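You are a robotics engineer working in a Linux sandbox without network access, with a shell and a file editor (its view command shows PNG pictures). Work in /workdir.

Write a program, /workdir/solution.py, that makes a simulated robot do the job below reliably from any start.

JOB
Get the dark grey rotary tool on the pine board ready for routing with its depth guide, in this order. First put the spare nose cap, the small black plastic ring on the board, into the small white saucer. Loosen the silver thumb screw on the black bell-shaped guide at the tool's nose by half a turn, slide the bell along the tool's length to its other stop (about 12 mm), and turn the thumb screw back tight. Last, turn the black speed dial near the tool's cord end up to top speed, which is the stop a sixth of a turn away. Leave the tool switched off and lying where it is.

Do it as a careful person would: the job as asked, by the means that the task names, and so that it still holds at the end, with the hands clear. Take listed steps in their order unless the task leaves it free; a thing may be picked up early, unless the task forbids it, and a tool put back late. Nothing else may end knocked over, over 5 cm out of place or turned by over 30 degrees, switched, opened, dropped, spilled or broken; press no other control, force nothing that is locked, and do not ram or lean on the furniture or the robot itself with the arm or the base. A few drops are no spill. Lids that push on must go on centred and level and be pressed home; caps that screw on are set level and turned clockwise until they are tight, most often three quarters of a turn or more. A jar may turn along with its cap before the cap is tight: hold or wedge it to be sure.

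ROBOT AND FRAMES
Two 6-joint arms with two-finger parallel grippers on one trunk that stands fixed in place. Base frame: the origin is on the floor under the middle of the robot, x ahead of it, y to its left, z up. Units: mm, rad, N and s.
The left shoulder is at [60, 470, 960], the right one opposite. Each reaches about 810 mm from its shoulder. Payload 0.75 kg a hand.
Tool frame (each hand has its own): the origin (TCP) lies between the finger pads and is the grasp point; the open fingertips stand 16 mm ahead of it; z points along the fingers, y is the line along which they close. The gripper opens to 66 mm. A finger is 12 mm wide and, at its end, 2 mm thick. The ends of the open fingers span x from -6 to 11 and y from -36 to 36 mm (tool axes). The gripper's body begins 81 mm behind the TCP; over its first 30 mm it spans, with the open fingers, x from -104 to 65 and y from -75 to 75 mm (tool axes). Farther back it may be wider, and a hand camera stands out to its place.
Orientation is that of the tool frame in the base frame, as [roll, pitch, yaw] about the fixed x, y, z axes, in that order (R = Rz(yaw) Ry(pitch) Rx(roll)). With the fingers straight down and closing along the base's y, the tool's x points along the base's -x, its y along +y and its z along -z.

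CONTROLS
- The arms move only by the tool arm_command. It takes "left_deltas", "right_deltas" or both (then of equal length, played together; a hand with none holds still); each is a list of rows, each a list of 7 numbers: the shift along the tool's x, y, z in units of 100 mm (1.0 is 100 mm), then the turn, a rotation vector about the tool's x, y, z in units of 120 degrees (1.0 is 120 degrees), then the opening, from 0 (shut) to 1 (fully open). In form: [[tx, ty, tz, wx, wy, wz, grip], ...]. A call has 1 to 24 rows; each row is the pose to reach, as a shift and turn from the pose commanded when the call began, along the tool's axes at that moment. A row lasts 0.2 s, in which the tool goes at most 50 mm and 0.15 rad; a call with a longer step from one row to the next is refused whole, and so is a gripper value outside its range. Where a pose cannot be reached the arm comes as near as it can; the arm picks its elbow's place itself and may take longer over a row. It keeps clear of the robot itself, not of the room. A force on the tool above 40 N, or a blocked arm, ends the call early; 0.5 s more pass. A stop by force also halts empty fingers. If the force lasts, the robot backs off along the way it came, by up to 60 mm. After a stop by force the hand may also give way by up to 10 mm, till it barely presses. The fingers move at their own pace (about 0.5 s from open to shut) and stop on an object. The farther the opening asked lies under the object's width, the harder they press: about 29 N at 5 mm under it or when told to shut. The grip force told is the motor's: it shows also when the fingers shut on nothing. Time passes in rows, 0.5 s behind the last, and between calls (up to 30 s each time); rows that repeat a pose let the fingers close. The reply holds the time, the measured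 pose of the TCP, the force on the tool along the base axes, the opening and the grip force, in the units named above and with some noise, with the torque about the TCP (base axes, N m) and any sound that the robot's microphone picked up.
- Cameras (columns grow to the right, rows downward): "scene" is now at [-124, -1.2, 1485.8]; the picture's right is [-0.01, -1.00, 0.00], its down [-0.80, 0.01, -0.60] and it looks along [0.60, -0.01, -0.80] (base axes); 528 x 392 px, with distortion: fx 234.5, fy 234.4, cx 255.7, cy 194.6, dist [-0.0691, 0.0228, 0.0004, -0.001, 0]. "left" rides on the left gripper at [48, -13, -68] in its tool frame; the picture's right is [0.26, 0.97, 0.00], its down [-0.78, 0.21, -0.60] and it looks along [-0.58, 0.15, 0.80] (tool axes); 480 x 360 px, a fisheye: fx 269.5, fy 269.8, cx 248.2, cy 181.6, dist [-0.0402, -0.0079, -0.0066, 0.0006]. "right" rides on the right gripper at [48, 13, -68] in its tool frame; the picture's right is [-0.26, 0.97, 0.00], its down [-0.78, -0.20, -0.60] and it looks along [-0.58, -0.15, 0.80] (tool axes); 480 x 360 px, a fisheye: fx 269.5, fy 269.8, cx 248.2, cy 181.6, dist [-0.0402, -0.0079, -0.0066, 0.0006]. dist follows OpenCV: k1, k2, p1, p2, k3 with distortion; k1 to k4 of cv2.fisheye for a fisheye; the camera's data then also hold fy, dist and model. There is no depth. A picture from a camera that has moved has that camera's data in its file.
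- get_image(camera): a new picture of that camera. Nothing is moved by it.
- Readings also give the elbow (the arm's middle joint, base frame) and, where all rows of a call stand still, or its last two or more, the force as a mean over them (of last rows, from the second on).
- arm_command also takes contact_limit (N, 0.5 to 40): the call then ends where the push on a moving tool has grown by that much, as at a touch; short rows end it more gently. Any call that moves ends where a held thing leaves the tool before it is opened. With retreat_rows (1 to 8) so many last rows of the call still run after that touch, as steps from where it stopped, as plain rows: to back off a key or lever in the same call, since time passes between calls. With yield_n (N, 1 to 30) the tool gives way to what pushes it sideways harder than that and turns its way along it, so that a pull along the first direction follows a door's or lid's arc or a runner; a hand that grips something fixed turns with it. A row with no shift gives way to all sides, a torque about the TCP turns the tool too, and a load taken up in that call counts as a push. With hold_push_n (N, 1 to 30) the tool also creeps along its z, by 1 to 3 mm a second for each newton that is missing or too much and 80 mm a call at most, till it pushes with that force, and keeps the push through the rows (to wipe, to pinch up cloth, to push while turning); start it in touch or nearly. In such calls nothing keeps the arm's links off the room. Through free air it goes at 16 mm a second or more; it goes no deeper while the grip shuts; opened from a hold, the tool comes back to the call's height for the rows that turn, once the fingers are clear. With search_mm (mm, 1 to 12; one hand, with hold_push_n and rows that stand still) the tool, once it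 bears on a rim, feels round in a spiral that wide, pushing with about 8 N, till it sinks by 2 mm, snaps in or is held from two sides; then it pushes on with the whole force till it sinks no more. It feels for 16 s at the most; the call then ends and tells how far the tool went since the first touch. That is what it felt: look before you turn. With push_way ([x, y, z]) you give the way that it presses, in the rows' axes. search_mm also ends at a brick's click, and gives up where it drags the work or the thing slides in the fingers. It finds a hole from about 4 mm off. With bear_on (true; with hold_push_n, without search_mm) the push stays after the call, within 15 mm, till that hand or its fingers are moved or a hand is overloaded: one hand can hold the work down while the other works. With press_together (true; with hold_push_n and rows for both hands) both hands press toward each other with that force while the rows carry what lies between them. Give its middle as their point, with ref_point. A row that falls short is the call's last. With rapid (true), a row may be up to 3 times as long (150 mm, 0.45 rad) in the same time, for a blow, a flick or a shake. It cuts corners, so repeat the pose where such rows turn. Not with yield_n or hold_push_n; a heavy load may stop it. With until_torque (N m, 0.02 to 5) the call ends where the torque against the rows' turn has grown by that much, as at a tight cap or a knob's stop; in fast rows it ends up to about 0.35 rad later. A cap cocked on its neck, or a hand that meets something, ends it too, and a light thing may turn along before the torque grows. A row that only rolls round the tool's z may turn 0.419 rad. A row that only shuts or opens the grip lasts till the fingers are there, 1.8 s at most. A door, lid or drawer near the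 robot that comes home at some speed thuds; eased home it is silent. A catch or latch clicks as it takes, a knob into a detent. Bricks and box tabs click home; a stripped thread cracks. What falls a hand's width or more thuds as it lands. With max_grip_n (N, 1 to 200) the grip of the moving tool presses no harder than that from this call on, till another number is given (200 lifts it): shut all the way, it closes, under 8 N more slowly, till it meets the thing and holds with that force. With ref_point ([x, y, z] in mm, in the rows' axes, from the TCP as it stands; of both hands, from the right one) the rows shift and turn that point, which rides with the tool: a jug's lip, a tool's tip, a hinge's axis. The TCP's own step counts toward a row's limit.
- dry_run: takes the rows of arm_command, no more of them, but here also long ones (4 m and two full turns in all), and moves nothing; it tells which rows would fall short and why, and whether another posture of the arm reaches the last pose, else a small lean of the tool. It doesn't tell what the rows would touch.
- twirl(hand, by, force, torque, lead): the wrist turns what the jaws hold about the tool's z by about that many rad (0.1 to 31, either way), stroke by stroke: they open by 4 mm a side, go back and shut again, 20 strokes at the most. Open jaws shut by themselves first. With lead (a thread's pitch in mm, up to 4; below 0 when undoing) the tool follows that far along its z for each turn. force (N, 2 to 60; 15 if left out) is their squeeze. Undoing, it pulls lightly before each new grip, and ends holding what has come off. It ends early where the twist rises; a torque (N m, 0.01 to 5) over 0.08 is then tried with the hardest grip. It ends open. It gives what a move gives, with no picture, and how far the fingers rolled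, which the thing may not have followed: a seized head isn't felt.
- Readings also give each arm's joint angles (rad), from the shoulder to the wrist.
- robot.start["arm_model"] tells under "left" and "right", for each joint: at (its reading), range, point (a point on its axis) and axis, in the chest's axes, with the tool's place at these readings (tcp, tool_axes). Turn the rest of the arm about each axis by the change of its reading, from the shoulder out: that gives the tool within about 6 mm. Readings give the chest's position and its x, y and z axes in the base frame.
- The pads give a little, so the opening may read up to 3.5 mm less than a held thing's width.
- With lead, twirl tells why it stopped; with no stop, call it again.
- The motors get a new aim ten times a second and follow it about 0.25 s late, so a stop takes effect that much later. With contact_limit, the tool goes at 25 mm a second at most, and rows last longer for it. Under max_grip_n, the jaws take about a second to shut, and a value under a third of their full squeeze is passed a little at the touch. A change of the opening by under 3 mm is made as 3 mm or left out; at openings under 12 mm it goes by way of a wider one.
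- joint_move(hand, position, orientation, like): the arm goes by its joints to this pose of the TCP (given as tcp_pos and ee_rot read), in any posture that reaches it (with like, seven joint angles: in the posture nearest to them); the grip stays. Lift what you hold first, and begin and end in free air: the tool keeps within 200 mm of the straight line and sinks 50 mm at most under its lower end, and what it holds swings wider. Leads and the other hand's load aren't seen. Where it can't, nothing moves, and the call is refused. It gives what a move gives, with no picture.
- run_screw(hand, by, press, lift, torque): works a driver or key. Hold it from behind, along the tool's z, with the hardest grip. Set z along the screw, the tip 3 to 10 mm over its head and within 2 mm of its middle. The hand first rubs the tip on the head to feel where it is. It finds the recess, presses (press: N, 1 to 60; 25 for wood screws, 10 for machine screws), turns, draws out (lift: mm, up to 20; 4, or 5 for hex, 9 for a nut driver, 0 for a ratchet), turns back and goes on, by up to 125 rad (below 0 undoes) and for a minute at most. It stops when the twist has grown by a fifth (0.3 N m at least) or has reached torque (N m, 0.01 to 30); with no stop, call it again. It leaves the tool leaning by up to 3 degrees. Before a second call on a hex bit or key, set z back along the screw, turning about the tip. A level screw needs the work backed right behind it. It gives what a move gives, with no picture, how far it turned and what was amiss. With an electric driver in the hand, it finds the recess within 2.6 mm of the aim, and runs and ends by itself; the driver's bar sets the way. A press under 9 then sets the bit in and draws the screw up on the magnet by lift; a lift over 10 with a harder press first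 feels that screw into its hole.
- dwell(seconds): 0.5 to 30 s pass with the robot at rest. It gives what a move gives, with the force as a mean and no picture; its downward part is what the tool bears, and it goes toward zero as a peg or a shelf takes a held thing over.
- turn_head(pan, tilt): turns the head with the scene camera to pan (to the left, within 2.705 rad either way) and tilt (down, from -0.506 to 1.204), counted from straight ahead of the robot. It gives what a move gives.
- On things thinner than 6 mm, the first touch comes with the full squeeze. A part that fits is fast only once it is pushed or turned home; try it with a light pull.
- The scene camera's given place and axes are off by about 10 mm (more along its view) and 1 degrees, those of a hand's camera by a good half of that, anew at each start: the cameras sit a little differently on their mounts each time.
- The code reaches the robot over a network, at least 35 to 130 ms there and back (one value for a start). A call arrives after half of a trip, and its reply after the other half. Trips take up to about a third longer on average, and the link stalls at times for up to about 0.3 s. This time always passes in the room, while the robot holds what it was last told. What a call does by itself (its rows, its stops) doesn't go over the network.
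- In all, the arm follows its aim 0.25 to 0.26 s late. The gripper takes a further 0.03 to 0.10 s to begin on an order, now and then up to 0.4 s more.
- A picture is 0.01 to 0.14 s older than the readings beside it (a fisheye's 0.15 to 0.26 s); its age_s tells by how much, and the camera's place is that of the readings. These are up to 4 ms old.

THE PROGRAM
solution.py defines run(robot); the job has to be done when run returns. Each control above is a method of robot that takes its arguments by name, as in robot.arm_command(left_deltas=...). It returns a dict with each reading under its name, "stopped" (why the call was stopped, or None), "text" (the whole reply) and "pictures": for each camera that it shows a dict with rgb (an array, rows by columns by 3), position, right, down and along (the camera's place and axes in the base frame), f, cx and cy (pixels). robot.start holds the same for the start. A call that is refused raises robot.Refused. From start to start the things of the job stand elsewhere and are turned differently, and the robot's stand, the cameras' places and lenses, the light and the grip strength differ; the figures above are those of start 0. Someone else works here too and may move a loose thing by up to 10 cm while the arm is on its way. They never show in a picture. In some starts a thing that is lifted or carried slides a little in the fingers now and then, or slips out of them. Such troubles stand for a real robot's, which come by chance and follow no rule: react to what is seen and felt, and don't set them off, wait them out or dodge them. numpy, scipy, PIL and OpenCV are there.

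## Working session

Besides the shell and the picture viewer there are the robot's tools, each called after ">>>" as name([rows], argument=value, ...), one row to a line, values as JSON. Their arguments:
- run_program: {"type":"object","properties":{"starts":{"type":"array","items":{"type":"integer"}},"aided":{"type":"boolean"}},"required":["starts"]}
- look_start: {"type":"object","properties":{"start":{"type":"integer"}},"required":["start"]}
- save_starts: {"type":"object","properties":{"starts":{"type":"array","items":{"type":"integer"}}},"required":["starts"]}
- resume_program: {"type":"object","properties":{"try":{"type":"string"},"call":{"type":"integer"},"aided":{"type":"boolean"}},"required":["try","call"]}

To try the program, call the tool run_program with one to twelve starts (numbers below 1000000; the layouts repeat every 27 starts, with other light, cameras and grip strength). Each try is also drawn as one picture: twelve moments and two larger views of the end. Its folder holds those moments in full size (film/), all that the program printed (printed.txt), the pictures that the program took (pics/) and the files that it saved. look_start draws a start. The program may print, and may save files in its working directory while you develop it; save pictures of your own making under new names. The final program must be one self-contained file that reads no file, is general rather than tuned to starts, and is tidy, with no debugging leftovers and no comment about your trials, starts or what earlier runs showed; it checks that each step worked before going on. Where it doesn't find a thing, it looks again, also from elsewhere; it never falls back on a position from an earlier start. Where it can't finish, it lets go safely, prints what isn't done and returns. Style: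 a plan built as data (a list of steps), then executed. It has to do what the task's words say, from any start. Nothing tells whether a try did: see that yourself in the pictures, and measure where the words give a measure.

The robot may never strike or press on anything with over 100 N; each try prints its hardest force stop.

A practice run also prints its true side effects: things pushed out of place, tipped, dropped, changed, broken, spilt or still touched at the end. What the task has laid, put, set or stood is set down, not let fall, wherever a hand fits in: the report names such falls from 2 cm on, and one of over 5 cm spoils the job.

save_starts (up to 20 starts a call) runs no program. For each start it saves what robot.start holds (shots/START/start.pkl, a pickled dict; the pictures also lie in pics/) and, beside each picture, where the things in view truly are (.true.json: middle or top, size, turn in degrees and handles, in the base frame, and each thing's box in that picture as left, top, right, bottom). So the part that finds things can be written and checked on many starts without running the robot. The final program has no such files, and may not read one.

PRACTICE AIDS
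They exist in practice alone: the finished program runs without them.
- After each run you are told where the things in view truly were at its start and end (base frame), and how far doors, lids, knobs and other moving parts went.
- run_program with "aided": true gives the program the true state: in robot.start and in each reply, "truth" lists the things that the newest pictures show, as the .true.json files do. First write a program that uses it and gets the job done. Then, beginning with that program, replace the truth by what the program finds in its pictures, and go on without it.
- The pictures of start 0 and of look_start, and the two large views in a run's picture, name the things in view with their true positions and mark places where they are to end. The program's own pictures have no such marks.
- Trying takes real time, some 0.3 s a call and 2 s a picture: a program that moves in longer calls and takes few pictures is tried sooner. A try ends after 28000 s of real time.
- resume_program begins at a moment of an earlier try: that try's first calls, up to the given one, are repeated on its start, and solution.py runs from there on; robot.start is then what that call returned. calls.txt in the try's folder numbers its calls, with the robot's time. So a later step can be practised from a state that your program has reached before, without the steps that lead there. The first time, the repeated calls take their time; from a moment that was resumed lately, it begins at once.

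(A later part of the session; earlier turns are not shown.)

```bash
cd /workdir && wc -l geo.py vis.py hand.py shapes.py find.py arm.py job.py dev.py && cat mk.sh && cat arm.py
```

```text
   76 geo.py
  195 vis.py
   62 hand.py
  156 shapes.py
  137 find.py
  294 arm.py
  454 job.py
   82 dev.py
 1456 total
python3 build.py geo.py vis.py hand.py shapes.py find.py arm.py job.py ${1-dev.py}
from find import *

JOINTS = [0, 1, 3, 4, 5, 6]
ROW_TURN = np.radians(120)
FULL_GAP = 66.0
STRAIGHTEST_ELBOW = 0.36
LEANS = np.arange(0, 0.85, 0.02)
FINGERTIPS = np.array([0, 0, FINGER_TIP])


class Trouble(Exception):
    """A step could not be done."""


class Chain:
    """One arm's kinematics, from the model that the robot gives."""

    def __init__(self, start, side):
        model = start["arm_model"][side]
        chest = frame(Rotation.from_matrix(np.array(start["chest axes"]).T).as_matrix(), start["chest position"])
        self.home, self.limits = np.array(model["at"])[JOINTS], np.array(model["range"])[JOINTS]
        self.limits = self.limits + [0.06, -0.06]
        self.limits[2, 0] = STRAIGHTEST_ELBOW
        self.points = carry(chest, np.array(model["point"])[JOINTS])
        self.axes = unit(np.array(model["axis"])[JOINTS]) @ chest[:3, :3].T
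        self.tool = chest @ frame(Rotation.from_matrix(np.array(model["tool_axes"]).T).as_matrix(), model["tcp"])
        self.shoulder = self.points[1]

    def solve(self, q):
        """The tool's pose at these joint angles, and its Jacobian."""
        pose, axes, points = np.eye(4), [], []
        for axis, point, angle in zip(self.axes, self.points, q - self.home):
            axes.append(pose[:3, :3] @ axis)
            points.append(carry(pose, point))
            rotation = turn(axis * angle)
            pose = pose @ frame(rotation, point - rotation @ point)
        pose = pose @ self.tool
        return pose, np.r_[np.cross(axes, pose[:3, 3] - points).T, np.transpose(axes)]

    def pose(self, q):
        return self.solve(q)[0]

    def joints(self, pose, q):
        """Joint angles near q for a pose, and by how much (mm) they miss it."""
        q, scale = np.array(q, float), np.array([1, 1, 1, 200, 200, 200.0])
        for _ in range(40):
            now, jacobian = self.solve(q)
            miss = np.r_[pose[:3, 3] - now[:3, 3], turn_vector(pose[:3, :3] @ now[:3, :3].T)] * scale
            if np.linalg.norm(miss) < 0.01:
                break
            jacobian = jacobian * scale[:, None]
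            step = np.linalg.solve(jacobian.T @ jacobian + 4 * np.eye(6), jacobian.T @ miss)
            q = np.clip(q + step * min(1, 0.3 / abs(step).max()), *self.limits.T)
        return q, np.linalg.norm(miss)

    def finely(self, q, own, place, axes, give):
        """Joint angles near q that put a point of the hand at a place.

        The shoulder sticks and jumps, so it stays as it is while leaning the hand, by give at most, will do instead.
        """
        def leaned(angle):
            return self.joints(hand_at(axes @ turn([0, -angle, 0]), own, place), q)[0]

        def shoulder_turn(angle):
            return leaned(angle)[1] - q[1]

        ends = (-give, 0.6 * give)
        if shoulder_turn(ends[0]) * shoulder_turn(ends[1]) < 0:
            return leaned(brentq(shoulder_turn, *ends, xtol=1e-4))
        return leaned(min(ends, key=lambda angle: abs(shoulder_turn(angle))))

    def bearing(self, point):
        """The compass direction from the shoulder to a point."""
        return compass(point - self.shoulder)

    def reach(self, pose):
        """Joint angles for a pose with the elbow up, and by how much (mm) they miss it."""
        swing = wrap(self.bearing(pose[:3, 3]) - self.bearing(self.tool[:3, 3])) * self.axes[0, 2]
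        q = np.array([self.home[0] + swing, 0.7, 0.9, 0, 1.3, 0])
        rest = self.pose(q)[:3, :3].T @ pose[:3, :3]
        q[5] = np.arctan2(rest[1, 0] - rest[0, 1], rest[0, 0] + rest[1, 1]) * np.sign(self.axes[5] @ self.tool[:3, 2])
        return self.joints(pose, q)

    def posture(self, own, place, twist=0.0, leans=LEANS):
        """The hand's axes at the first lean that puts a point of it at a place with the elbow well bent, or None.

        The hand faces away from the shoulder, turned from there by twist.
        """
        for lean in leans:
            axes = hand_axes(self.bearing(place) + twist, lean)
            q, miss = self.reach(hand_at(axes, own, place))
            if miss < 0.5 and q[2] > min(1.0, 1.42 - abs(lean)):
                return axes
        return None


def hand_axes(facing, lean):
    """Fingers down and the camera looking toward facing; then the fingers leaned that way."""
    return turn(facing * UP) @ turn([0, -lean, 0]) @ np.diag([-1.0, 1, -1])


def hand_at(axes, own, place):
    """The hand's pose that puts one of its own points at a place."""
    return frame(axes, place - axes @ own)


class Arm:
    """One arm, steered by its joints so that their sag and friction can be allowed for."""

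    def __init__(self, rig, side):
        self.rig, self.side = rig, side
        self.chain = Chain(rig.robot.start, side)
        self.mount, self.calibrated = nominal_mount(side), False
        self.opening, self.aim = FULL_GAP, None

    def reading(self, name):
        return self.rig.state[f"{self.side}_{name}"]

    @property
    def gap(self):
        return self.reading("finger_gap")

    @property
    def pose(self):
        return frame(Rotation.from_euler("xyz", self.reading("ee_rot")).as_matrix(), self.reading("tcp_pos"))

    @property
    def lean(self):
        return np.arccos(-self.pose[2, 2])

    @property
    def q(self):
        """The joint angles, from their coarse readings and the finer one of the tool's pose."""
        q, read = np.array(self.reading("joint angles"))[JOINTS], self.pose
        pose, jacobian = self.chain.solve(q)
        weight = np.array([1, 1, 1, 600, 600, 600.0])
        miss = np.r_[read[:3, 3] - pose[:3, 3], turn_vector(read[:3, :3] @ pose[:3, :3].T)] * weight
        jacobian = jacobian * weight[:, None]
        return q + np.linalg.solve(jacobian.T @ jacobian + 400.0 ** 2 * np.eye(6), jacobian.T @ miss)

    def lag(self, q, way):
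        """How far the aim has to lead each joint while it turns the given way (-1 to 1)."""
        load = np.linalg.norm((carry(self.chain.pose(q), [0, 0, -150]) - self.chain.shoulder)[:2]) / 540
        sag = np.array([0, -0.023 * load, -0.006, 0, 0.003, 0])
        return sag + way * np.array([0.003, 0.015 * load, 0.004, 0.005, 0.004, 0.005])

    def aim_at(self, aim):
        """Gives the arm an absolute aim close to where it stands."""
        self.aim, pose = aim, self.chain.pose(aim)
        self.rig.call("joint_move", hand=self.side, position=pose[:3, 3].tolist(),
                      orientation=Rotation.from_matrix(pose[:3, :3]).as_euler("xyz").tolist(),
                      like=list(self.reading("joint angles")))

    def relax(self):
        """Aims the arm at where it stands, so that it presses on nothing and its aim is known."""
        self.aim_at(self.q + self.lag(self.q, 0))

    def play(self, aims, **options):
        """Sends joint aims as rows; tells whether they ran to their end."""
        for first in range(0, len(aims), 24):
            batch, base = aims[first:first + 24], invert(self.chain.pose(self.aim))
            steps = [base @ self.chain.pose(aim) for aim in batch]
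            rows = [[*(step[:3, 3] / 100).tolist(), *(turn_vector(step[:3, :3]) / ROW_TURN).tolist(),
                     float(self.opening / FULL_GAP)] for step in steps]
            if self.rig.call("arm_command", **{f"{self.side}_deltas": rows}, **options)["stopped"]:
                self.relax()
                return False
            self.aim = batch[-1]
        return True

    def follow(self, path):
        """Leads the joints along a path of joint angles that begins where they stand."""
        aims, way = [], np.zeros(6)
        for before, q in zip(path, path[1:]):
            way = np.where(abs(q - before) > 3e-4, np.sign(q - before), way)
            aims.append(q + self.lag(q, way))
        return self.play(aims + aims[-1:] * 2)

    def line(self, goal, pace):
        """Joint angles along a straight way of the fingertips to the goal's joint angles, pace mm apart at most."""
        start = self.q
        first, last = (carry(self.chain.pose(q), FINGERTIPS) for q in (start, goal))
        change = goal - start
        swing = abs(change[[0, 3, 5]]).sum() + abs(change[[1, 2, 4]].sum())
        count = int(np.ceil(max(np.linalg.norm(last - first) / pace, swing / 0.11, 2)))
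        path = [start]
        for share in np.arange(1, count + 1) / count:
            q = start + share * change
            wanted = hand_at(self.chain.pose(q)[:3, :3], FINGERTIPS, first + share * (last - first))
            path.append(self.chain.joints(wanted, q)[0])
        return path

    def move(self, pose, pace=24.0):
        """Goes straight to a pose. The joints' friction can read as a push, so one stop is followed by a slower try."""
        goal = self.chain.reach(pose)[0]
        if not (self.follow(self.line(goal, pace)) or self.follow(self.line(goal, pace / 2))):
            raise Trouble(f"the {self.side} hand was stopped on its way")

    def glide(self, own, places, orientations, give):
        """Leads a point of the hand finely through places."""
        path = [self.q]
        for place, axes in zip(places, orientations):
            path.append(self.chain.finely(path[-1], own, place, axes, give))
        self.follow(path)

    def trim(self, own, place, axes, give, within):
        """Corrects the hand in small steps till a point of it is at a place; tells whether it is.

        within gives the miss allowed along the fingers' way of closing, across it and in height.
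        """
        closing = axes[:, 1]
        ways = np.array([closing, np.cross(UP, closing), UP])
        before, step, urge = np.zeros(3), np.zeros(6), np.zeros(6)
        for _ in range(14):
            q, miss = self.q, place - carry(self.pose, own)
            at_ease = abs(self.aim - q - self.lag(q, 0))[1] < 0.007 and closing @ self.pose[:3, 1] > 0.9995
            if at_ease and (abs(ways @ miss) < within).all():
                return True
            if np.linalg.norm(miss) > 25:
                break
            urge = urge + 0.5 * step if np.linalg.norm(miss - before) < 0.6 else np.zeros(6)
            step, before = self.chain.finely(q, own, carry(self.chain.pose(q), own) + miss, axes, give) - q, miss
            self.aim_at(q + step + urge + self.lag(q, np.clip(step / 0.003, -1, 1)))
        return False

    def grip(self, force):
        self.opening = 0.0
        self.play([self.aim] * 3, max_grip_n=force)

    def release(self, room=16.0):
        """Opens shut fingers by room; open ones stay as they are."""
        if self.opening == 0:
            self.opening = min(self.gap + room, FULL_GAP)
            self.play([self.aim] * 2)

    def withdraw(self):
        """Lets go and backs the fingers out of the work."""
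        self.release()
        self.move(frame(origin=65 * unit(UP - self.pose[:3, 2])) @ self.pose, pace=8)

    def park(self):
        """Takes the open hand up and to its own side."""
        place = self.chain.shoulder * [1, 0.85, 1] + [270, 0, 70]
        if self.pose[2, 3] < place[2] - 40:
            self.withdraw()
        self.opening = FULL_GAP
        self.move(hand_at(self.chain.posture(FINGERTIPS, place), FINGERTIPS, place), pace=32)

    def hover(self, place, distance):
        """Points the fingers at a place from some way off; tells whether that is within reach."""
        own = FINGERTIPS + [0, 0, distance]
        axes = self.chain.posture(own, place)
        if axes is not None:
            self.move(hand_at(axes, own, place))
        return axes is not None

    def look(self):
        picture = Picture(self.rig.photograph(self.side))
        picture.pose = self.pose @ self.mount
        picture.hidden = finger_mask(picture, self.mount, self.gap)
        return picture

    def shot_at(self, opening):
        self.opening = opening
        self.play([self.aim] * 3)
        return self.rig.photograph(self.side), self.gap

    def calibrate(self, place):
        """Finds how the hand's camera sits, from its view of the fingers at two openings, near a place."""
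        for shift in (-60, -140, 20):
            if not self.calibrated and self.hover(place + shift * heading(self.chain.bearing(place)), 130):
                self.mount, fit = fit_mount(self.side, *zip(self.shot_at(13.0), self.shot_at(FULL_GAP)))
                self.calibrated = fit.share(0.5) > 0.7
        if not self.calibrated:
            raise Trouble(f"the {self.side} camera does not show its fingers clearly")


class Rig:
    """The robot, its newest readings and its two arms."""

    def __init__(self, robot):
        self.robot, self.state = robot, robot.start
        self.arms = [Arm(self, "left"), Arm(self, "right")]

    def call(self, name, **arguments):
        try:
            reply = getattr(self.robot, name)(**arguments)
        except self.robot.Refused as refusal:
            raise Trouble(f"{name} was refused: {refusal}") from refusal
        self.state = {**self.state, **reply}
        return reply

    def photograph(self, camera):
        return self.call("get_image", camera=camera)["pictures"][camera]
```

```bash
cd /workdir && cat job.py
```

```text
from arm import *

# A part of the rotary tool that a hand takes: its grip point in the tool's frame, its width,
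# whether it rides on the bell, the point of the hand that goes there, and the hand's least lean.
Part = namedtuple("Part", "name point width rides own lean")
TOOL_BODY = Part("tool's body", np.array([-125, 0, 0.0]), 51.0, 0, np.array([3, 0, 5.0]), 0.44)
THUMB_SCREW = Part("thumb screw", np.array([0, 0, 30.7]), 14.6, 1, np.array([5, 0, 13.5]), 0.44)
SPEED_DIAL = Part("speed dial", np.array([DIAL[0], 0, 31.0]), 21.6, 0, np.array([4.3, 0, 13.5]), 0.26)

CAP_PINCH, PINCH_HEIGHT = np.array([4, 0, FINGER_TIP - 5]), 9.5
SAUCER_DEPTH = 22.0
STROKE = 0.9
# The clockwise twist that keeps the thumb screw tight while a hand steadies the tool by it.
SNUG = -0.12


class RotaryTool:
    """What is known of the rotary tool: its pose as it was last seen, and how far the bell is slid out."""

    def __init__(self, pose):
        self.pose, self.slide = pose, 0.0

    @property
    def nose(self):
        return self.pose[:3, 0]

    def own(self, part):
        return part.point + part.rides * self.slide * NOSE

    def place(self, part):
        return carry(self.pose, self.own(part))

    def on_board(self, x, y, height):
        """The place beside the tool at x and y of its frame, some height over the board."""
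        return np.r_[carry(self.pose, [x, y, 0])[:2], self.pose[2, 3] - AXIS_HEIGHT + height]

    def covers(self, picture, place):
        """Whether the line of sight to a place meets the tool or passes close by it."""
        sight = place + np.arange(0, 120, 3)[:, None, None] * unit(picture.pose[:3, 3] - place)
        return inside_tool(carry(invert(self.pose), sight + 16 * compass_rose(8)), self.slide).any()

    def take_best(self, fits, least):
        """Goes by the best of some fits, if it meets at least a share of the tool's edges."""
        fits = [found for found in fits if found[0].share() >= least]
        if fits:
            _, self.pose, self.slide = max(fits, key=lambda found: found[0].share())
        return bool(fits)

    def search(self, picture, part):
        """Looks for the tool in a hand's picture, up to a hand's width from where it is expected."""
        poses = [self.pose, *tool_candidates(picture, self.on_board(-75, 0, AXIS_HEIGHT), 130)[:3]]
        fits = [fit_tool(picture, pose, (0, BELL_TRAVEL), self.own(part), 12, (-0.08, 0, 0.08)) for pose in poses]
        return self.take_best([fit_tool(picture, pose, [slide], self.own(part), 5) for _, pose, slide in fits], 0.58)

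    def see(self, arm, part, doubt=5.0, slides=None):
        """Measures the tool anew with a hand's camera, and gives the picture."""
        picture = arm.look()
        fits = [fit_tool(picture, self.pose, slides or [self.slide], self.own(part), doubt)]
        if fits[0][0].share() < 0.6:
            fits.append(fit_tool(picture, self.pose, (0, 6, BELL_TRAVEL), self.own(part), doubt + 4))
        if not self.take_best(fits, 0.45):
            raise Trouble(f"the {arm.side} camera lost sight of the rotary tool")
        return picture

    def approach(self, arm, part, twist=0.0, lean_way=1):
        """Brings the open fingers round a part, measuring it on the way; gives the hand's axes."""
        arm.calibrate(self.place(part))
        axes = arm.chain.posture(part.own, self.place(part), twist, lean_way * LEANS[LEANS >= part.lean])
        if axes is None:
            raise Trouble(f"the {part.name} is out of reach")
        for height in (120, 55, 25, 11, 4):
            place = self.place(part) + height * unit(UP - axes[:, 2])
            arm.move(hand_at(axes, part.own, place), pace=2 + 0.2 * height)
            if height <= 100:
                self.see(arm, part, doubt=3 + 0.07 * height)
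            elif not self.search(arm.look(), part):
                raise Trouble("the rotary tool is not where it was")
            arm.opening = min(part.width + 15, FULL_GAP)
        return axes


class Knob:
    """A knob on the tool, worked by a hand that swings about the knob's axis. Angles count counter-clockwise."""

    GIVE = 0.3

    def __init__(self, tool, arm, part, middle, first):
        """Comes to the knob at the angle first of a swing whose middle has the given twist."""
        self.tool, self.arm, self.part = tool, arm, part
        self.middle = turn(-first * UP) @ tool.approach(arm, part, middle + first)

    @property
    def place(self):
        return self.tool.place(self.part)

    @property
    def pinch(self):
        return carry(self.arm.pose, self.part.own)

    def axes(self, angle):
        """The hand's axes at an angle of the swing, with the fingers closing square to the knob's axis."""
        axis = self.tool.pose[:3, 2]
        return turn(axis * angle) @ turn(np.cross(UP, axis)) @ self.middle

    @property
    def angle(self):
        closing = self.arm.pose[:3, 1]
        return np.arctan2(closing @ self.axes(np.pi / 2)[:, 1], closing @ self.axes(0)[:, 1])

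    def swing(self, angle, first, last):
        """Swings the hand to an angle while the pinch goes from one place to another."""
        count = int(max(abs(angle - self.angle) / 0.06, np.linalg.norm(last - first))) + 3
        orientations = [self.axes(between) for between in np.linspace(self.angle, angle, count)[1:]]
        self.arm.glide(self.part.own, np.linspace(first, last, count)[1:], orientations, self.GIVE)

    def shift(self, distance):
        """Leads the held knob along the tool, toward its nose."""
        self.swing(self.angle, self.pinch, self.pinch + distance * self.tool.nose)

    def twist(self, angle):
        """Turns the fingers on by a small angle from where they hold the knob."""
        orientations = [turn(between * UP) @ self.arm.pose[:3, :3] for between in np.linspace(0, angle, 4)[1:]]
        self.arm.glide(self.part.own, [self.pinch] * 3, orientations, self.GIVE)

    def open_at(self, angle):
        """Lets go, swings to an angle a little above the knob and looks from there."""
        self.arm.release()
        if abs(angle - self.angle) > 0.1:
            self.swing(angle, self.place + 4 * UP, self.place + 4 * UP)
        return self.tool.see(self.arm, self.part)

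    def held(self, slack):
        """Whether the fingers are shut on the knob, within slack (mm) of its grip point's height."""
        self.tool.see(self.arm, self.part)
        miss = self.place - self.pinch
        return -2.6 < self.arm.gap - self.part.width < 0.8 and abs(miss[2]) < slack and np.hypot(*miss[:2]) < 2 * slack

    def take(self, angle, force):
        for _ in range(4):
            self.open_at(angle)
            if self.arm.trim(self.part.own, self.place, self.axes(angle), self.GIVE, (1.0, 1.8, 1.5)):
                self.arm.grip(force)
                if self.held(2.6):
                    return
        raise Trouble(f"the fingers got no good hold of the {self.part.name}")

    def stroke(self, angle, force, pull=0.0):
        """Turns the knob in one grip, first drawing it along the tool by pull; tells how far the fingers took it."""
        self.open_at(angle / 2)
        end = self.place + pull * self.tool.nose
        self.take(-angle / 2, force)
        first, start = self.angle, self.pinch + pull * self.tool.nose
        if pull:
            self.shift(pull)
        self.swing(angle / 2, start, end)
        return abs(self.angle - first) if self.held(4.0) else 0.0

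    def turn_to_stop(self, angle, pull=0.0):
        """Turns the knob to a stop that is this angle away, and on till the fingers have slid on it for a stroke."""
        turned = 0.0
        for _ in range(9):
            turned += self.stroke(np.sign(angle) * STROKE, 25, pull * (turned < 0.7 * abs(angle)))
            if turned > abs(angle) + STROKE:
                return
        raise Trouble(f"the fingers keep slipping off the {self.part.name}")


class Porter:
    """One hand's work with the loose things on the board."""

    def __init__(self, tool, arm, scene):
        self.tool, self.arm, self.scene = tool, arm, scene
        self.foot = self.origin = self.lean = None

    def look(self):
        picture = self.arm.look()
        if self.foot is not None:
            middle = picture.pixels_of(carry(self.arm.pose, self.foot) + CAP.height * UP)
            cv2.circle(picture.hidden, np.int32(middle).tolist(), 50, 1, -1)
        return picture

    def hints(self, thing):
        """Where to look for a thing: where the head's camera sees its like, then all round the tool."""
        seen = thing.candidates(self.scene, self.tool.on_board(-40, 0, thing.height), 300)
        return [*seen[:3], *(self.tool.on_board(x, 0, thing.height) for x in (90, -110))]

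    def sightings(self, thing, hints):
        """Looks at each hint from a few sides; yields each sighting of the thing with the picture that shows it."""
        for hint in hints:
            outward = heading(self.arm.chain.bearing(hint))
            for shift in (-10, -90, 60):
                if self.arm.hover(hint + shift * outward, 120):
                    picture = self.look()
                    guesses = thing.candidates(picture, hint, 130)
                    seen = thing.recognise(picture, [at for at in guesses if not self.tool.covers(picture, at)])
                    if seen:
                        yield seen, picture
        raise Trouble(f"the {thing.name} was not found within reach")

    def find_saucer(self, hints):
        """A sighting of the saucer, and whether the cap lies in it."""
        saucer, picture = next(self.sightings(SAUCER, hints))
        return saucer, bool(CAP.candidates(picture, saucer.place + (CAP.height + 3 - SAUCER_DEPTH) * UP, 28))

    def free_twist(self, picture, cap):
        """The hand's twist at which its fingers find most bare wood beside the cap, and meet a tipped cap squarely."""
        zone = grid(np.arange(-18, 9, 2), np.r_[-24:-15:2, 16:25:2], [0])

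        def cost(twist):
            axes = turn((self.arm.chain.bearing(cap.place) + twist) * UP)
            wood = picture.sample(picture.warmth, picture.pixels_of(carry(frame(axes, cap.place), zone))).mean()
            return 0.03 * abs(twist) + 0.3 * abs(np.prod(cap.axes[:, 2] @ axes[:, :2])) - wood

        return min(np.linspace(-0.45, 0.45, 11), key=cost)

    def close_in(self, cap, axes):
        """Brings the open fingers round the cap; gives its last sighting, or None where it is not there after all."""
        self.arm.opening = 45.0
        for distance in (70, 28, 7):
            pose = hand_at(axes, CAP_PINCH + [0, 0, distance], cap.foot + PINCH_HEIGHT * UP)
            self.arm.move(pose, pace=3 + 0.2 * distance)
            picture = self.look()
            if distance > 50:
                cap = CAP.recognise(picture, CAP.candidates(picture, cap.place, 25)[:1])
            else:
                cap = CAP.track(picture, cap, 3 + 0.08 * distance)
            if cap is None:
                self.arm.withdraw()
                break
        return cap

    def pick_cap(self):
        arm = self.arm
        for seen, picture in self.sightings(CAP, self.hints(CAP)):
            axes = arm.chain.posture(CAP_PINCH, seen.place, self.free_twist(picture, seen))
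            cap = axes is not None and self.close_in(seen, axes)
            if cap:
                arm.trim(CAP_PINCH, cap.foot + PINCH_HEIGHT * UP, axes, 0.15, (1.5, 2.5, 2.0))
                arm.grip(10)
                self.origin, self.lean, self.foot = cap.foot, arm.lean, carry(invert(arm.pose), cap.foot)
                return self.check_cap()

    def check_cap(self):
        if self.arm.gap < 9:
            self.foot = None
            raise Trouble("the nose cap is not between the fingers")

    def bring(self, place, pace):
        """Takes the underside of the held cap straight to a place, as level as the reach allows."""
        axes = self.arm.chain.posture(self.foot, place, leans=LEANS[LEANS >= self.lean - 0.1])
        if axes is None:
            raise Trouble("the place for the nose cap is out of reach")
        self.arm.move(hand_at(axes, self.foot, place), pace)
        self.check_cap()

    def carry_over(self, place):
        """Carries the cap low over the board, round the tool's nose, to above a place."""
        height = max(place[2] - 4, self.origin[2] + SAUCER.height) + 17
        start = carry(self.arm.pose, self.foot)
        (x0, y0, _), (x1, y1, _) = carry(invert(self.tool.pose), [start, place])
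        if start[2] < height - 2:
            self.arm.move(frame(origin=(height - start[2]) * UP) @ self.arm.pose, pace=5)
        corners = [(100, 75 * np.sign(y)) for x, y in ((x0, y0), (x1, y1)) if y0 * y1 < 0 and x < 80]
        for stop in [*(self.tool.on_board(x, y, 0) for x, y in corners), place]:
            self.bring(np.r_[stop[:2], height], pace=14)

    def let_go(self):
        self.foot = None
        self.arm.release(room=10)
        self.arm.withdraw()

    def lower_into(self, saucer):
        """Sets the held cap on the saucer's floor; tells whether the saucer was still there for it.

        Leaning fingers set it beyond the middle, so that they keep clear of the near rim.
        """
        self.carry_over(saucer.place)
        saucer = SAUCER.track(self.look(), saucer, 6)
        if saucer:
            spot = saucer.place + heading(self.arm.chain.bearing(saucer.place)) * max(22 * (self.arm.lean - 0.4), 0)
            self.bring(spot + 5 * UP, pace=3)
            self.bring(spot + (2 - SAUCER_DEPTH) * UP, pace=3)
            self.let_go()
        return bool(saucer)

    def put_back(self):
        """Sets a cap that is still held down where it was picked up."""
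        if self.foot is not None:
            self.carry_over(self.origin)
            self.bring(self.origin + 2 * UP, pace=3)
            self.let_go()


class Job:
    """The steps of the job. Each checks its own outcome and raises Trouble where that is wrong."""

    def __init__(self, rig):
        self.rig = rig
        self.scene = self.tool = self.porter = self.screw = self.bell_stop = self.first_face = None

    @property
    def hands(self):
        """The arm on the side of the tool's cord, and the one on the side of its nose."""
        return sorted(self.rig.arms, key=lambda arm: arm.chain.shoulder @ self.tool.nose)

    def clear_hands(self):
        for arm in self.rig.arms:
            arm.relax()
        if self.porter:
            self.porter.put_back()
        self.screw = None
        for arm in self.rig.arms:
            arm.park()

    def find_tool(self):
        ahead = np.array(self.rig.state["chest position"]) + [500, 0, -150]
        for pan in (0.0, 0.3, -0.3):
            self.rig.call("turn_head", pan=pan, tilt=0.95)
            self.scene = Picture(self.rig.photograph("scene"))
            for pose in tool_candidates(self.scene, ahead, 350)[:4:2]:
                self.tool = RotaryTool(pose)
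                arm, screw = self.hands[1], self.tool.place(THUMB_SCREW)
                arm.calibrate(screw)
                for distance in (140, 190):
                    if arm.hover(screw, distance) and self.tool.search(arm.look(), THUMB_SCREW):
                        return
                arm.park()
        raise Trouble("the rotary tool was not found")

    def stow_cap(self):
        porter = self.porter = Porter(self.tool, self.hands[1], self.scene)
        saucer, filled = porter.find_saucer(porter.hints(SAUCER))
        if not filled:
            porter.pick_cap()
            if not porter.lower_into(saucer):
                saucer = porter.find_saucer([saucer.place])[0]
                if not porter.lower_into(saucer):
                    raise Trouble("the saucer is not where it was")
            if not porter.find_saucer([saucer.place])[1]:
                raise Trouble("the nose cap is not in the saucer")

    def hold_tool(self):
        arm, other = self.hands
        other.park()
        twist = wrap(compass(-self.tool.nose) - arm.chain.bearing(self.tool.place(TOOL_BODY)))
        axes = self.tool.approach(arm, TOOL_BODY, twist, lean_way=-1)
        arm.trim(TOOL_BODY.own, self.tool.place(TOOL_BODY), axes, 0.0, (2.0, 6.0, 3.5))
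        arm.grip(25)
        if abs(arm.gap - TOOL_BODY.width) > 4:
            raise Trouble("the fingers got no good hold of the tool's body")

    @property
    def side_on(self):
        """The end of the swing round the thumb screw from which the camera sees the bell's side best."""
        bearing = self.hands[1].chain.bearing(self.tool.place(THUMB_SCREW))
        return np.sign(np.cross(self.tool.nose, heading(bearing))[2]) * -STROKE / 2

    def reach_screw(self):
        self.screw = Knob(self.tool, self.hands[1], THUMB_SCREW, 0.0, self.side_on)

    def loosen_screw(self):
        self.reach_screw()
        if self.bell_stop is None:
            self.bell_stop = BELL_TRAVEL if self.measure_slide() < BELL_TRAVEL / 2 else 0.0
        self.screw.turn_to_stop(np.pi)

    def measure_slide(self):
        self.tool.see(self.screw.arm, THUMB_SCREW, slides=(0, 3, 6, 9, BELL_TRAVEL))
        return self.tool.slide

    def bell_short(self):
        """How far the bell is seen to be from the stop that it is to go to."""
        return abs(self.bell_stop - self.measure_slide())

    @property
    def bell_way(self):
        return 1 if self.bell_stop else -1

    def slide_bell(self):
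        screw = self.screw
        screw.take(self.side_on, 25)
        start, angle, way = screw.pinch, screw.angle, self.bell_way * self.tool.nose
        first = self.bell_short()
        for lead in range(5, 26, 5):
            screw.swing(angle, start + (lead - 5) * way, start + lead * way)
            short = self.bell_short()
            if short < 0.7:
                return
            if lead >= 10 and first - short < 1.5:
                break
        if short > 1.5:
            raise Trouble("the bell does not slide to its stop")

    def tighten_screw(self):
        self.screw.turn_to_stop(-np.pi, pull=4.0 * self.bell_way)
        self.screw.arm.relax()
        self.screw.shift(-4.0 * self.bell_way)
        short = self.bell_short()
        self.screw.arm.relax()
        if short > 1.5:
            raise Trouble("the bell is not fast at its stop")

    def hold_by_screw(self):
        if self.screw is None:
            self.reach_screw()
        self.screw.take(0.15, 25)
        self.screw.twist(SNUG)
        self.hands[0].withdraw()

    def turn_dial(self):
        dial = Knob(self.tool, self.hands[0], SPEED_DIAL, 0.17, 0.0)
        if self.first_face is None:
            self.first_face = dial_face(dial.open_at(0), self.tool.pose)
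        turned = 0.0
        for force in (15, 20, 25, 29):
            dial.stroke(0.7, force)
            self.screw.twist(SNUG)
            before, turned = turned, face_turn(self.first_face, dial_face(dial.open_at(0), self.tool.pose)) or 0.0
            if turned > np.radians(50) and (force > 15 and turned > np.radians(56) or turned < before + 0.04):
                return
        raise Trouble("the speed dial is not seen to have turned by a sixth of a turn")


# After trouble in a step the hands are cleared, and the steps in again are done before its next try.
Step = namedtuple("Step", "name action tries again")
CLEAR = Step("take the hands clear", Job.clear_hands, 3, [])
FIND = Step("find the rotary tool", Job.find_tool, 3, [])
STOW = Step("put the nose cap into the saucer", Job.stow_cap, 6, [FIND])
HOLD = Step("steady the tool by its body", Job.hold_tool, 4, [FIND])
LOOSEN = Step("loosen the thumb screw", Job.loosen_screw, 4, [FIND, HOLD])
SLIDE = Step("slide the bell to its other stop", Job.slide_bell, 3, [FIND, HOLD, LOOSEN])
TIGHTEN = Step("tighten the thumb screw", Job.tighten_screw, 3, [FIND, HOLD, LOOSEN, SLIDE])
ANCHOR = Step("steady the tool by its thumb screw", Job.hold_by_screw, 3, [FIND, HOLD])
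SPEED = Step("turn the speed dial up to its stop", Job.turn_dial, 3, [FIND, HOLD, ANCHOR])
PLAN = [CLEAR, FIND, STOW, HOLD, LOOSEN, SLIDE, TIGHTEN, ANCHOR, SPEED, CLEAR]


def run(robot):
    job, todo, troubles = Job(Rig(robot)), list(PLAN), Counter()
    while todo:
        step = todo[0]
        try:
            step.action(job)
            todo.pop(0)
        except Trouble as trouble:
            print(f"Could not {step.name}: {trouble}.")
            troubles[step.name] += 1
            if troubles[step.name] == step.tries:
                break
            todo = [CLEAR, *step.again, *todo] if step is not CLEAR else todo
    if todo:
        with suppress(Trouble):
            job.clear_hands()
    print("Not done: " + "; ".join(step.name for step in todo) if todo else "All steps are done.")
```

```bash
cd /workdir && cat dev.py && grep -E 'Could|STOP|SOUND|LOST|False|done|face|mount|trim' runs/028_start64/printed.txt | cut -c1-220 | head -50; cat hh.py
```

```text
from job import *
import pickle,time
np.set_printoptions(precision=1,suppress=True,linewidth=200)
class D: pics=[]; T={}; hist=[]; rig=None; last=None; trims=[]; keys=False
def _w(cls,name):
    def deco(f):
        old=getattr(cls,name) if cls else globals()[name]
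        new=lambda *a,**k: f(old,*a,**k)
        if cls: setattr(cls,name,new)
        else: globals()[name]=new
    return deco
def tr(tag=''):
    g=lambda n,k:D.T.get(n,{}).get(k)
    ii=lambda v: v and ' '.join('%d'%x for x in v)
    print('>',tag,'t',D.rig.state['time_s'],*(['| screw',g('depth guide thumb screw','now'),ii(g('depth guide thumb screw','centre')),'bell',g('depth guide bell','now'),'dial',g('rotary tool speed dial','now'),'yaw',g('rotary tool','yaw')] if D.T else []))
@_w(Rig,'call')
def _(old,self,name,**a):
    D.rig=self; r=old(self,name,**a)
    for t in r.get('truth',[]): D.T[t['name']]=t
    if r.get('stopped'): print('   STOPPED',name,r['stopped'])
    for k in r:
        if 'sound' in k or 'hear' in k: print('   SOUND',k,r[k],self.state['time_s'])
    if name=='get_image':
        c=a['camera']; arm={x.side:x for x in self.arms}.get(c)
        D.pics.append([c,dict(r['pictures'][c])]+([arm.pose,arm.mount,arm.gap] if arm else [None]*3)+[dict(D.T),None])
    D.hist.append((name,self.state['time_s'],[(x.pose,x.aim,x.gap,x.reading('contact_force')) for x in self.arms]))
    return r
@_w(None,'fit_mount')
def _(old,side,*a):
    m,f=old(side,*a); print('  mount',side,f.x[:3],'%.2f'%f.share(0.5)); return m,f
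@_w(RotaryTool,'take_best')
def _(old,self,fits,least):
    before=self.pose; ok=old(self,fits,least); p=D.pics[-1]; p[6]=(self.pose,self.slide,before)
    D.last='%d%s sh %s sl %.1f d %.1f %.1f'%(len(D.pics)-1,p[0][0],'/'.join('%.2f'%f[0].share() for f in fits),self.slide,np.linalg.norm((self.pose-before)[:3,3]),np.degrees(np.linalg.norm(turn_vector(before[:3,:3].T@self.pose[:3,:3]))))
    print('  see',D.last,'' if ok else 'LOST'); return ok
@_w(Arm,'trim')
def _(old,self,own,place,axes,give,within):
    across=axes[:,1]; n=len(D.hist); m0=place-carry(self.pose,own); ok=old(self,own,place,axes,give,within); k=0 if self.side=='left' else 1
    ms=np.array([m0]+[place-carry(h[2][k][0],own) for h in D.hist[n:]])@np.array([across,np.cross(UP,across),UP]).T
    D.trims.append(ms); print('  trim',ok,len(ms)-1,'elbow %.2f lean %.0f z'%(self.q[2],np.degrees(np.arccos(-self.pose[2,2]))),ms[:,2],ms[-1]); return ok
@_w(Knob,'held')
def _(old,self,slack):
    ok=old(self,slack); tr('held %s gap %.1f miss %s ang %.0f'%(ok,self.arm.gap,self.place-self.pinch,np.degrees(self.angle))); return ok
def _sg(r): return r and '%s tilt %.0f sh %.2f'%(r.place,np.degrees(np.arccos(r.axes[2,2])),r.share)
@_w(Round,'recognise')
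def _(old,self,p,guesses):
    r=old(self,p,guesses); print('  meas rec',self.name,len(D.pics)-1,len(guesses),'->',_sg(r)); return r
@_w(Round,'track')
def _(old,self,p,known,doubt):
    r=old(self,p,known,doubt); print('  meas trk',self.name,len(D.pics)-1,'->',_sg(r)); return r
@_w(Overhead,'peaks')
def _(old,self,scores,least,apart):
    c=old(self,scores,least,apart); print('  peaks',len(D.pics)-1,['%.2f'%scores[x] for x in c],'max %.2f'%scores.max()); return c
@_w(Porter,'check_cap')
def _(old,self):
    print('  cap gap',self.arm.gap,'foot',carry(self.arm.pose,self.foot),'true',D.T.get('nose cap',{}).get('centre')); old(self)
@_w(Porter,'free_twist')
def _(old,*a):
    r=old(*a); print('  twist %.2f'%r); return r
@_w(None,'face_turn')
def _(old,a,b):
    r=old(a,b); tr('face %s'%(r and np.degrees(r).round())); return r
@_w(Job,'measure_slide')
def _(old,self):
    r=old(self); tr('slide %.1f'%r); return r
def _step(s):
    def act(job):
        print('==',s.name); s.action(job); tr('end')
    return act
def _wrap_plan():
    global CLEAR
    done={}
    def conv(s):
        if s.name not in done: done[s.name]=Step(s.name,_step(s),s.tries,[conv(x) for x in s.again])
        return done[s.name]
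    PLAN[:]=[conv(s) for s in PLAN]; CLEAR=PLAN[0]
_wrap_plan()
@_w(None,'run')
def _(old,robot):
    t0=time.time()
    try: old(robot)
    finally: pickle.dump((D.pics,D.trims,D.hist),open('log.pkl','wb')); print('real %.0f s'%(time.time()-t0),'\n'+'.'*2600)
  mount right [ 0.4 -0.5 -2.1] 0.84
  trim True 1 elbow 0.97 lean 36 z [-5.6 -0.6] [-0.1 -0.4 -0.6]
  mount left [-0.3  2.7  2.8] 0.81
  trim True 6 elbow 1.49 lean 25 z [-4.8 -3.  -1.8 -1.5 -0.7 -0.1 -0.5] [-0.4 -0.  -0.5]
  trim True 6 elbow 0.58 lean 40 z [ 3.2 -7.2 -7.1  2.2 -1.6 -3.3  1.3] [-0.9 -0.8  1.3]
  trim True 4 elbow 0.57 lean 41 z [ 3.9 -6.8 -5.8  0.  -0.1] [ 0.1 -0.1 -0.1]
> held False gap 13.2 miss [ 1.7  0.2 -4.9] ang -26 t 167.9 | screw 27.0 511 77 838 bell 0.0 dial 120.0 yaw -179.0
  trim True 2 elbow 0.57 lean 41 z [-5.3 -1.5 -0.1] [-0.7 -0.6 -0.1]
  trim True 5 elbow 0.55 lean 40 z [ 3.2 -3.6 -4.9 -4.6  3.4 -1.2] [-0.3 -1.2 -1.2]
> held False gap 0.0 miss [ 3.4  1.1 -7.1] ang -26 t 192.3 | screw 71.5 515 78 838 bell 0.0 dial 120.0 yaw -178.0
  trim True 2 elbow 0.56 lean 42 z [-6.5 -2.2 -0.2] [-0.8 -0.7 -0.2]
  trim True 5 elbow 0.53 lean 40 z [ 3.   0.  -5.6 -5.8  3.2 -0.9] [-0.3 -1.5 -0.9]
> held False gap 0.0 miss [ 6.8  3.1 -5.6] ang -26 t 216.4 | screw 110.1 521 79 838 bell -0.0 dial 120.0 yaw -175.0
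  trim True 2 elbow 0.56 lean 44 z [-5.6 -2.7 -0.5] [-0.6 -0.4 -0.5]
  trim True 9 elbow 0.51 lean 38 z [ 3.9 -8.4 -6.6 -5.5 -5.2  2.8 -5.1 -5.6 -5.2  0.7] [-0.5 -0.1  0.7]
  trim True 9 elbow 0.48 lean 40 z [  2.4  -8.4   2.4 -10.6  -3.3  -2.9   1.6  -5.1  -5.1  -0. ] [-0.2 -0.  -0. ]
  trim True 4 elbow 0.45 lean 37 z [-5.8  1.7 -0.7 -7.5  0. ] [-0.2 -0.1  0. ]
  trim True 11 elbow 0.46 lean 36 z [-13.9   6.2   2.8  -5.5  -1.7   2.1   2.9   3.1  -1.7   7.8  -7.    1. ] [-0.  0.  1.]
  trim False 2 elbow 0.34 lean 30 z [-12.7  -0.1 -34.8] [-116.1 -179.7  -34.8]
Could not tighten the thumb screw: arm_command was refused: row 1 steps farther than a row can; nothing moved.
  trim True 8 elbow 1.48 lean 25 z [-6.6 -1.8 -1.  -0.9 -0.8 -1.3 -0.8 -0.6 -0.5] [-0.5 -0.7 -0.5]
  trim True 2 elbow 0.77 lean 39 z [2.7 2.6 1.4] [ 0.3 -1.3  1.4]
> held False gap 0.0 miss [ 0.8 -1.2 -2.9] ang -26 t 437.3 | screw 83.6 488 61 834 bell 12.0 dial 120.0 yaw 179.0
  trim True 2 elbow 0.77 lean 39 z [-3.2 -3.1  1. ] [ 0.4 -0.5  1. ]
> held False gap 0.0 miss [ 2.6 -3.5  0.8] ang -26 t 443.2 | screw 68.1 488 59 834 bell 12.0 dial 120.0 yaw 179.0
  trim True 1 elbow 0.76 lean 39 z [ 0.5 -1. ] [ 0.6 -0.5 -1. ]
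> held False gap 0.0 miss [ 0.7  0.2 -1.5] ang -26 t 448.4 | screw 68.6 488 59 834 bell 12.0 dial 120.0 yaw 179.0
  trim True 4 elbow 0.76 lean 39 z [-2.3 -2.2 -2.2 -2.2 -1.5] [ 0.   0.7 -1.5]
> held False gap 0.0 miss [-0.5  0.8 -1. ] ang -26 t 455.1 | screw 68.6 488 59 834 bell 12.0 dial 120.0 yaw 179.0
Could not loosen the thumb screw: the fingers got no good hold of the thumb screw.
  trim True 9 elbow 1.49 lean 25 z [-6.5 -1.6 -0.7 -0.7 -0.9 -0.8 -0.8 -0.7 -1.4  0.1] [-0.3  0.6  0.1]
  trim True 3 elbow 0.76 lean 39 z [-0.7  2.6 -2.   0.6] [-0.4 -0.3  0.6]
> held False gap 0.0 miss [-0.5  0.3  0.8] ang -26 t 565.7 | screw 68.7 488 60 834 bell 12.0 dial 120.0 yaw 179.0
  trim True 0 elbow 0.76 lean 39 z [0.9] [0.7 0.4 0.9]
> held False gap 0.0 miss [-0.4  0.1 -1.3] ang -26 t 569.0 | screw 68.7 488 60 834 bell 12.0 dial 120.0 yaw 179.0
  trim True 1 elbow 0.76 lean 39 z [-0.6  0.2] [-0.8 -0.5  0.2]
> held False gap 0.0 miss [ 1.3 -0.3  0.3] ang -26 t 573.1 | screw 68.7 488 60 834 bell 12.0 dial 120.0 yaw 179.0
  trim True 0 elbow 0.75 lean 39 z [-0.] [-0.8 -0.7 -0. ]
> held False gap 0.0 miss [ 1.  -0.4 -0.1] ang -26 t 576.4 | screw 68.7 488 60 834 bell 12.0 dial 120.0 yaw 179.0
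Could not loosen the thumb screw: the fingers got no good hold of the thumb screw.
  trim True 4 elbow 1.49 lean 25 z [-4.4 -2.5 -0.9 -0.7 -0.6] [ 0.   0.1 -0.6]
  trim True 2 elbow 0.74 lean 38 z [ 0.3  2.9 -0.4] [ 0.7 -0.4 -0.4]
> held False gap 0.0 miss [-0.5 -0.1 -2.8] ang -26 t 678.0 | screw 69.0 489 60 834 bell 12.0 dial 120.0 yaw 179.0
  trim True 3 elbow 0.74 lean 38 z [-3.2 -2.7 -1.6 -0.9] [ 0.2  0.3 -0.9]
> held False gap 0.0 miss [ 0.   0.3 -0.1] ang -26 t 684.1 | screw 69.0 489 60 834 bell 12.0 dial 120.0 yaw 179.0
  trim True 0 elbow 0.74 lean 38 z [-0.2] [ 0.1 -0.2 -0.2]
> held False gap 0.0 miss [ 0.2  0.1 -0.3] ang -26 t 687.3 | screw 69.0 489 60 834 bell 12.0 dial 120.0 yaw 179.0
  trim True 0 elbow 0.74 lean 38 z [0.1] [ 0.1 -0.4  0.1]
> held False gap 0.0 miss [0.5 0.3 0.1] ang -26 t 690.8 | screw 69.0 489 60 834 bell 12.0 dial 120.0 yaw 179.0
Could not loosen the thumb screw: the fingers got no good hold of the thumb screw.
import sys,pickle
from job import *
np.set_printoptions(precision=3,suppress=True,linewidth=200)
run=sys.argv[1]; t0,t1=map(float,sys.argv[2:4]); k=int(sys.argv[4]) if len(sys.argv)>4 else 1
pics,trims,hist=pickle.load(open(f'runs/{run}/log.pkl','rb'))
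st=pickle.load(open('shots/10/start.pkl','rb')); ch=Chain(st,['left','right'][k])
for j,(name,t,arms) in enumerate(hist):
    if t0<=t<=t1:
        pose,aim,gap,F=arms[k]
        if name=='get_image': print('  img'); continue
        if name=='arm_command': aim=hist[j+1][2][k][1] if hist[j+1][0]!='joint_move' else aim
        q,m=ch.joints(pose,aim)
        print(name[:5],t,carry(pose,[5,0,13.5]).round(1),'aim',aim[[1,2,4]],'q',q[[1,2,4]],'d',(aim-q)*1000//1,gap,np.round(F))
```

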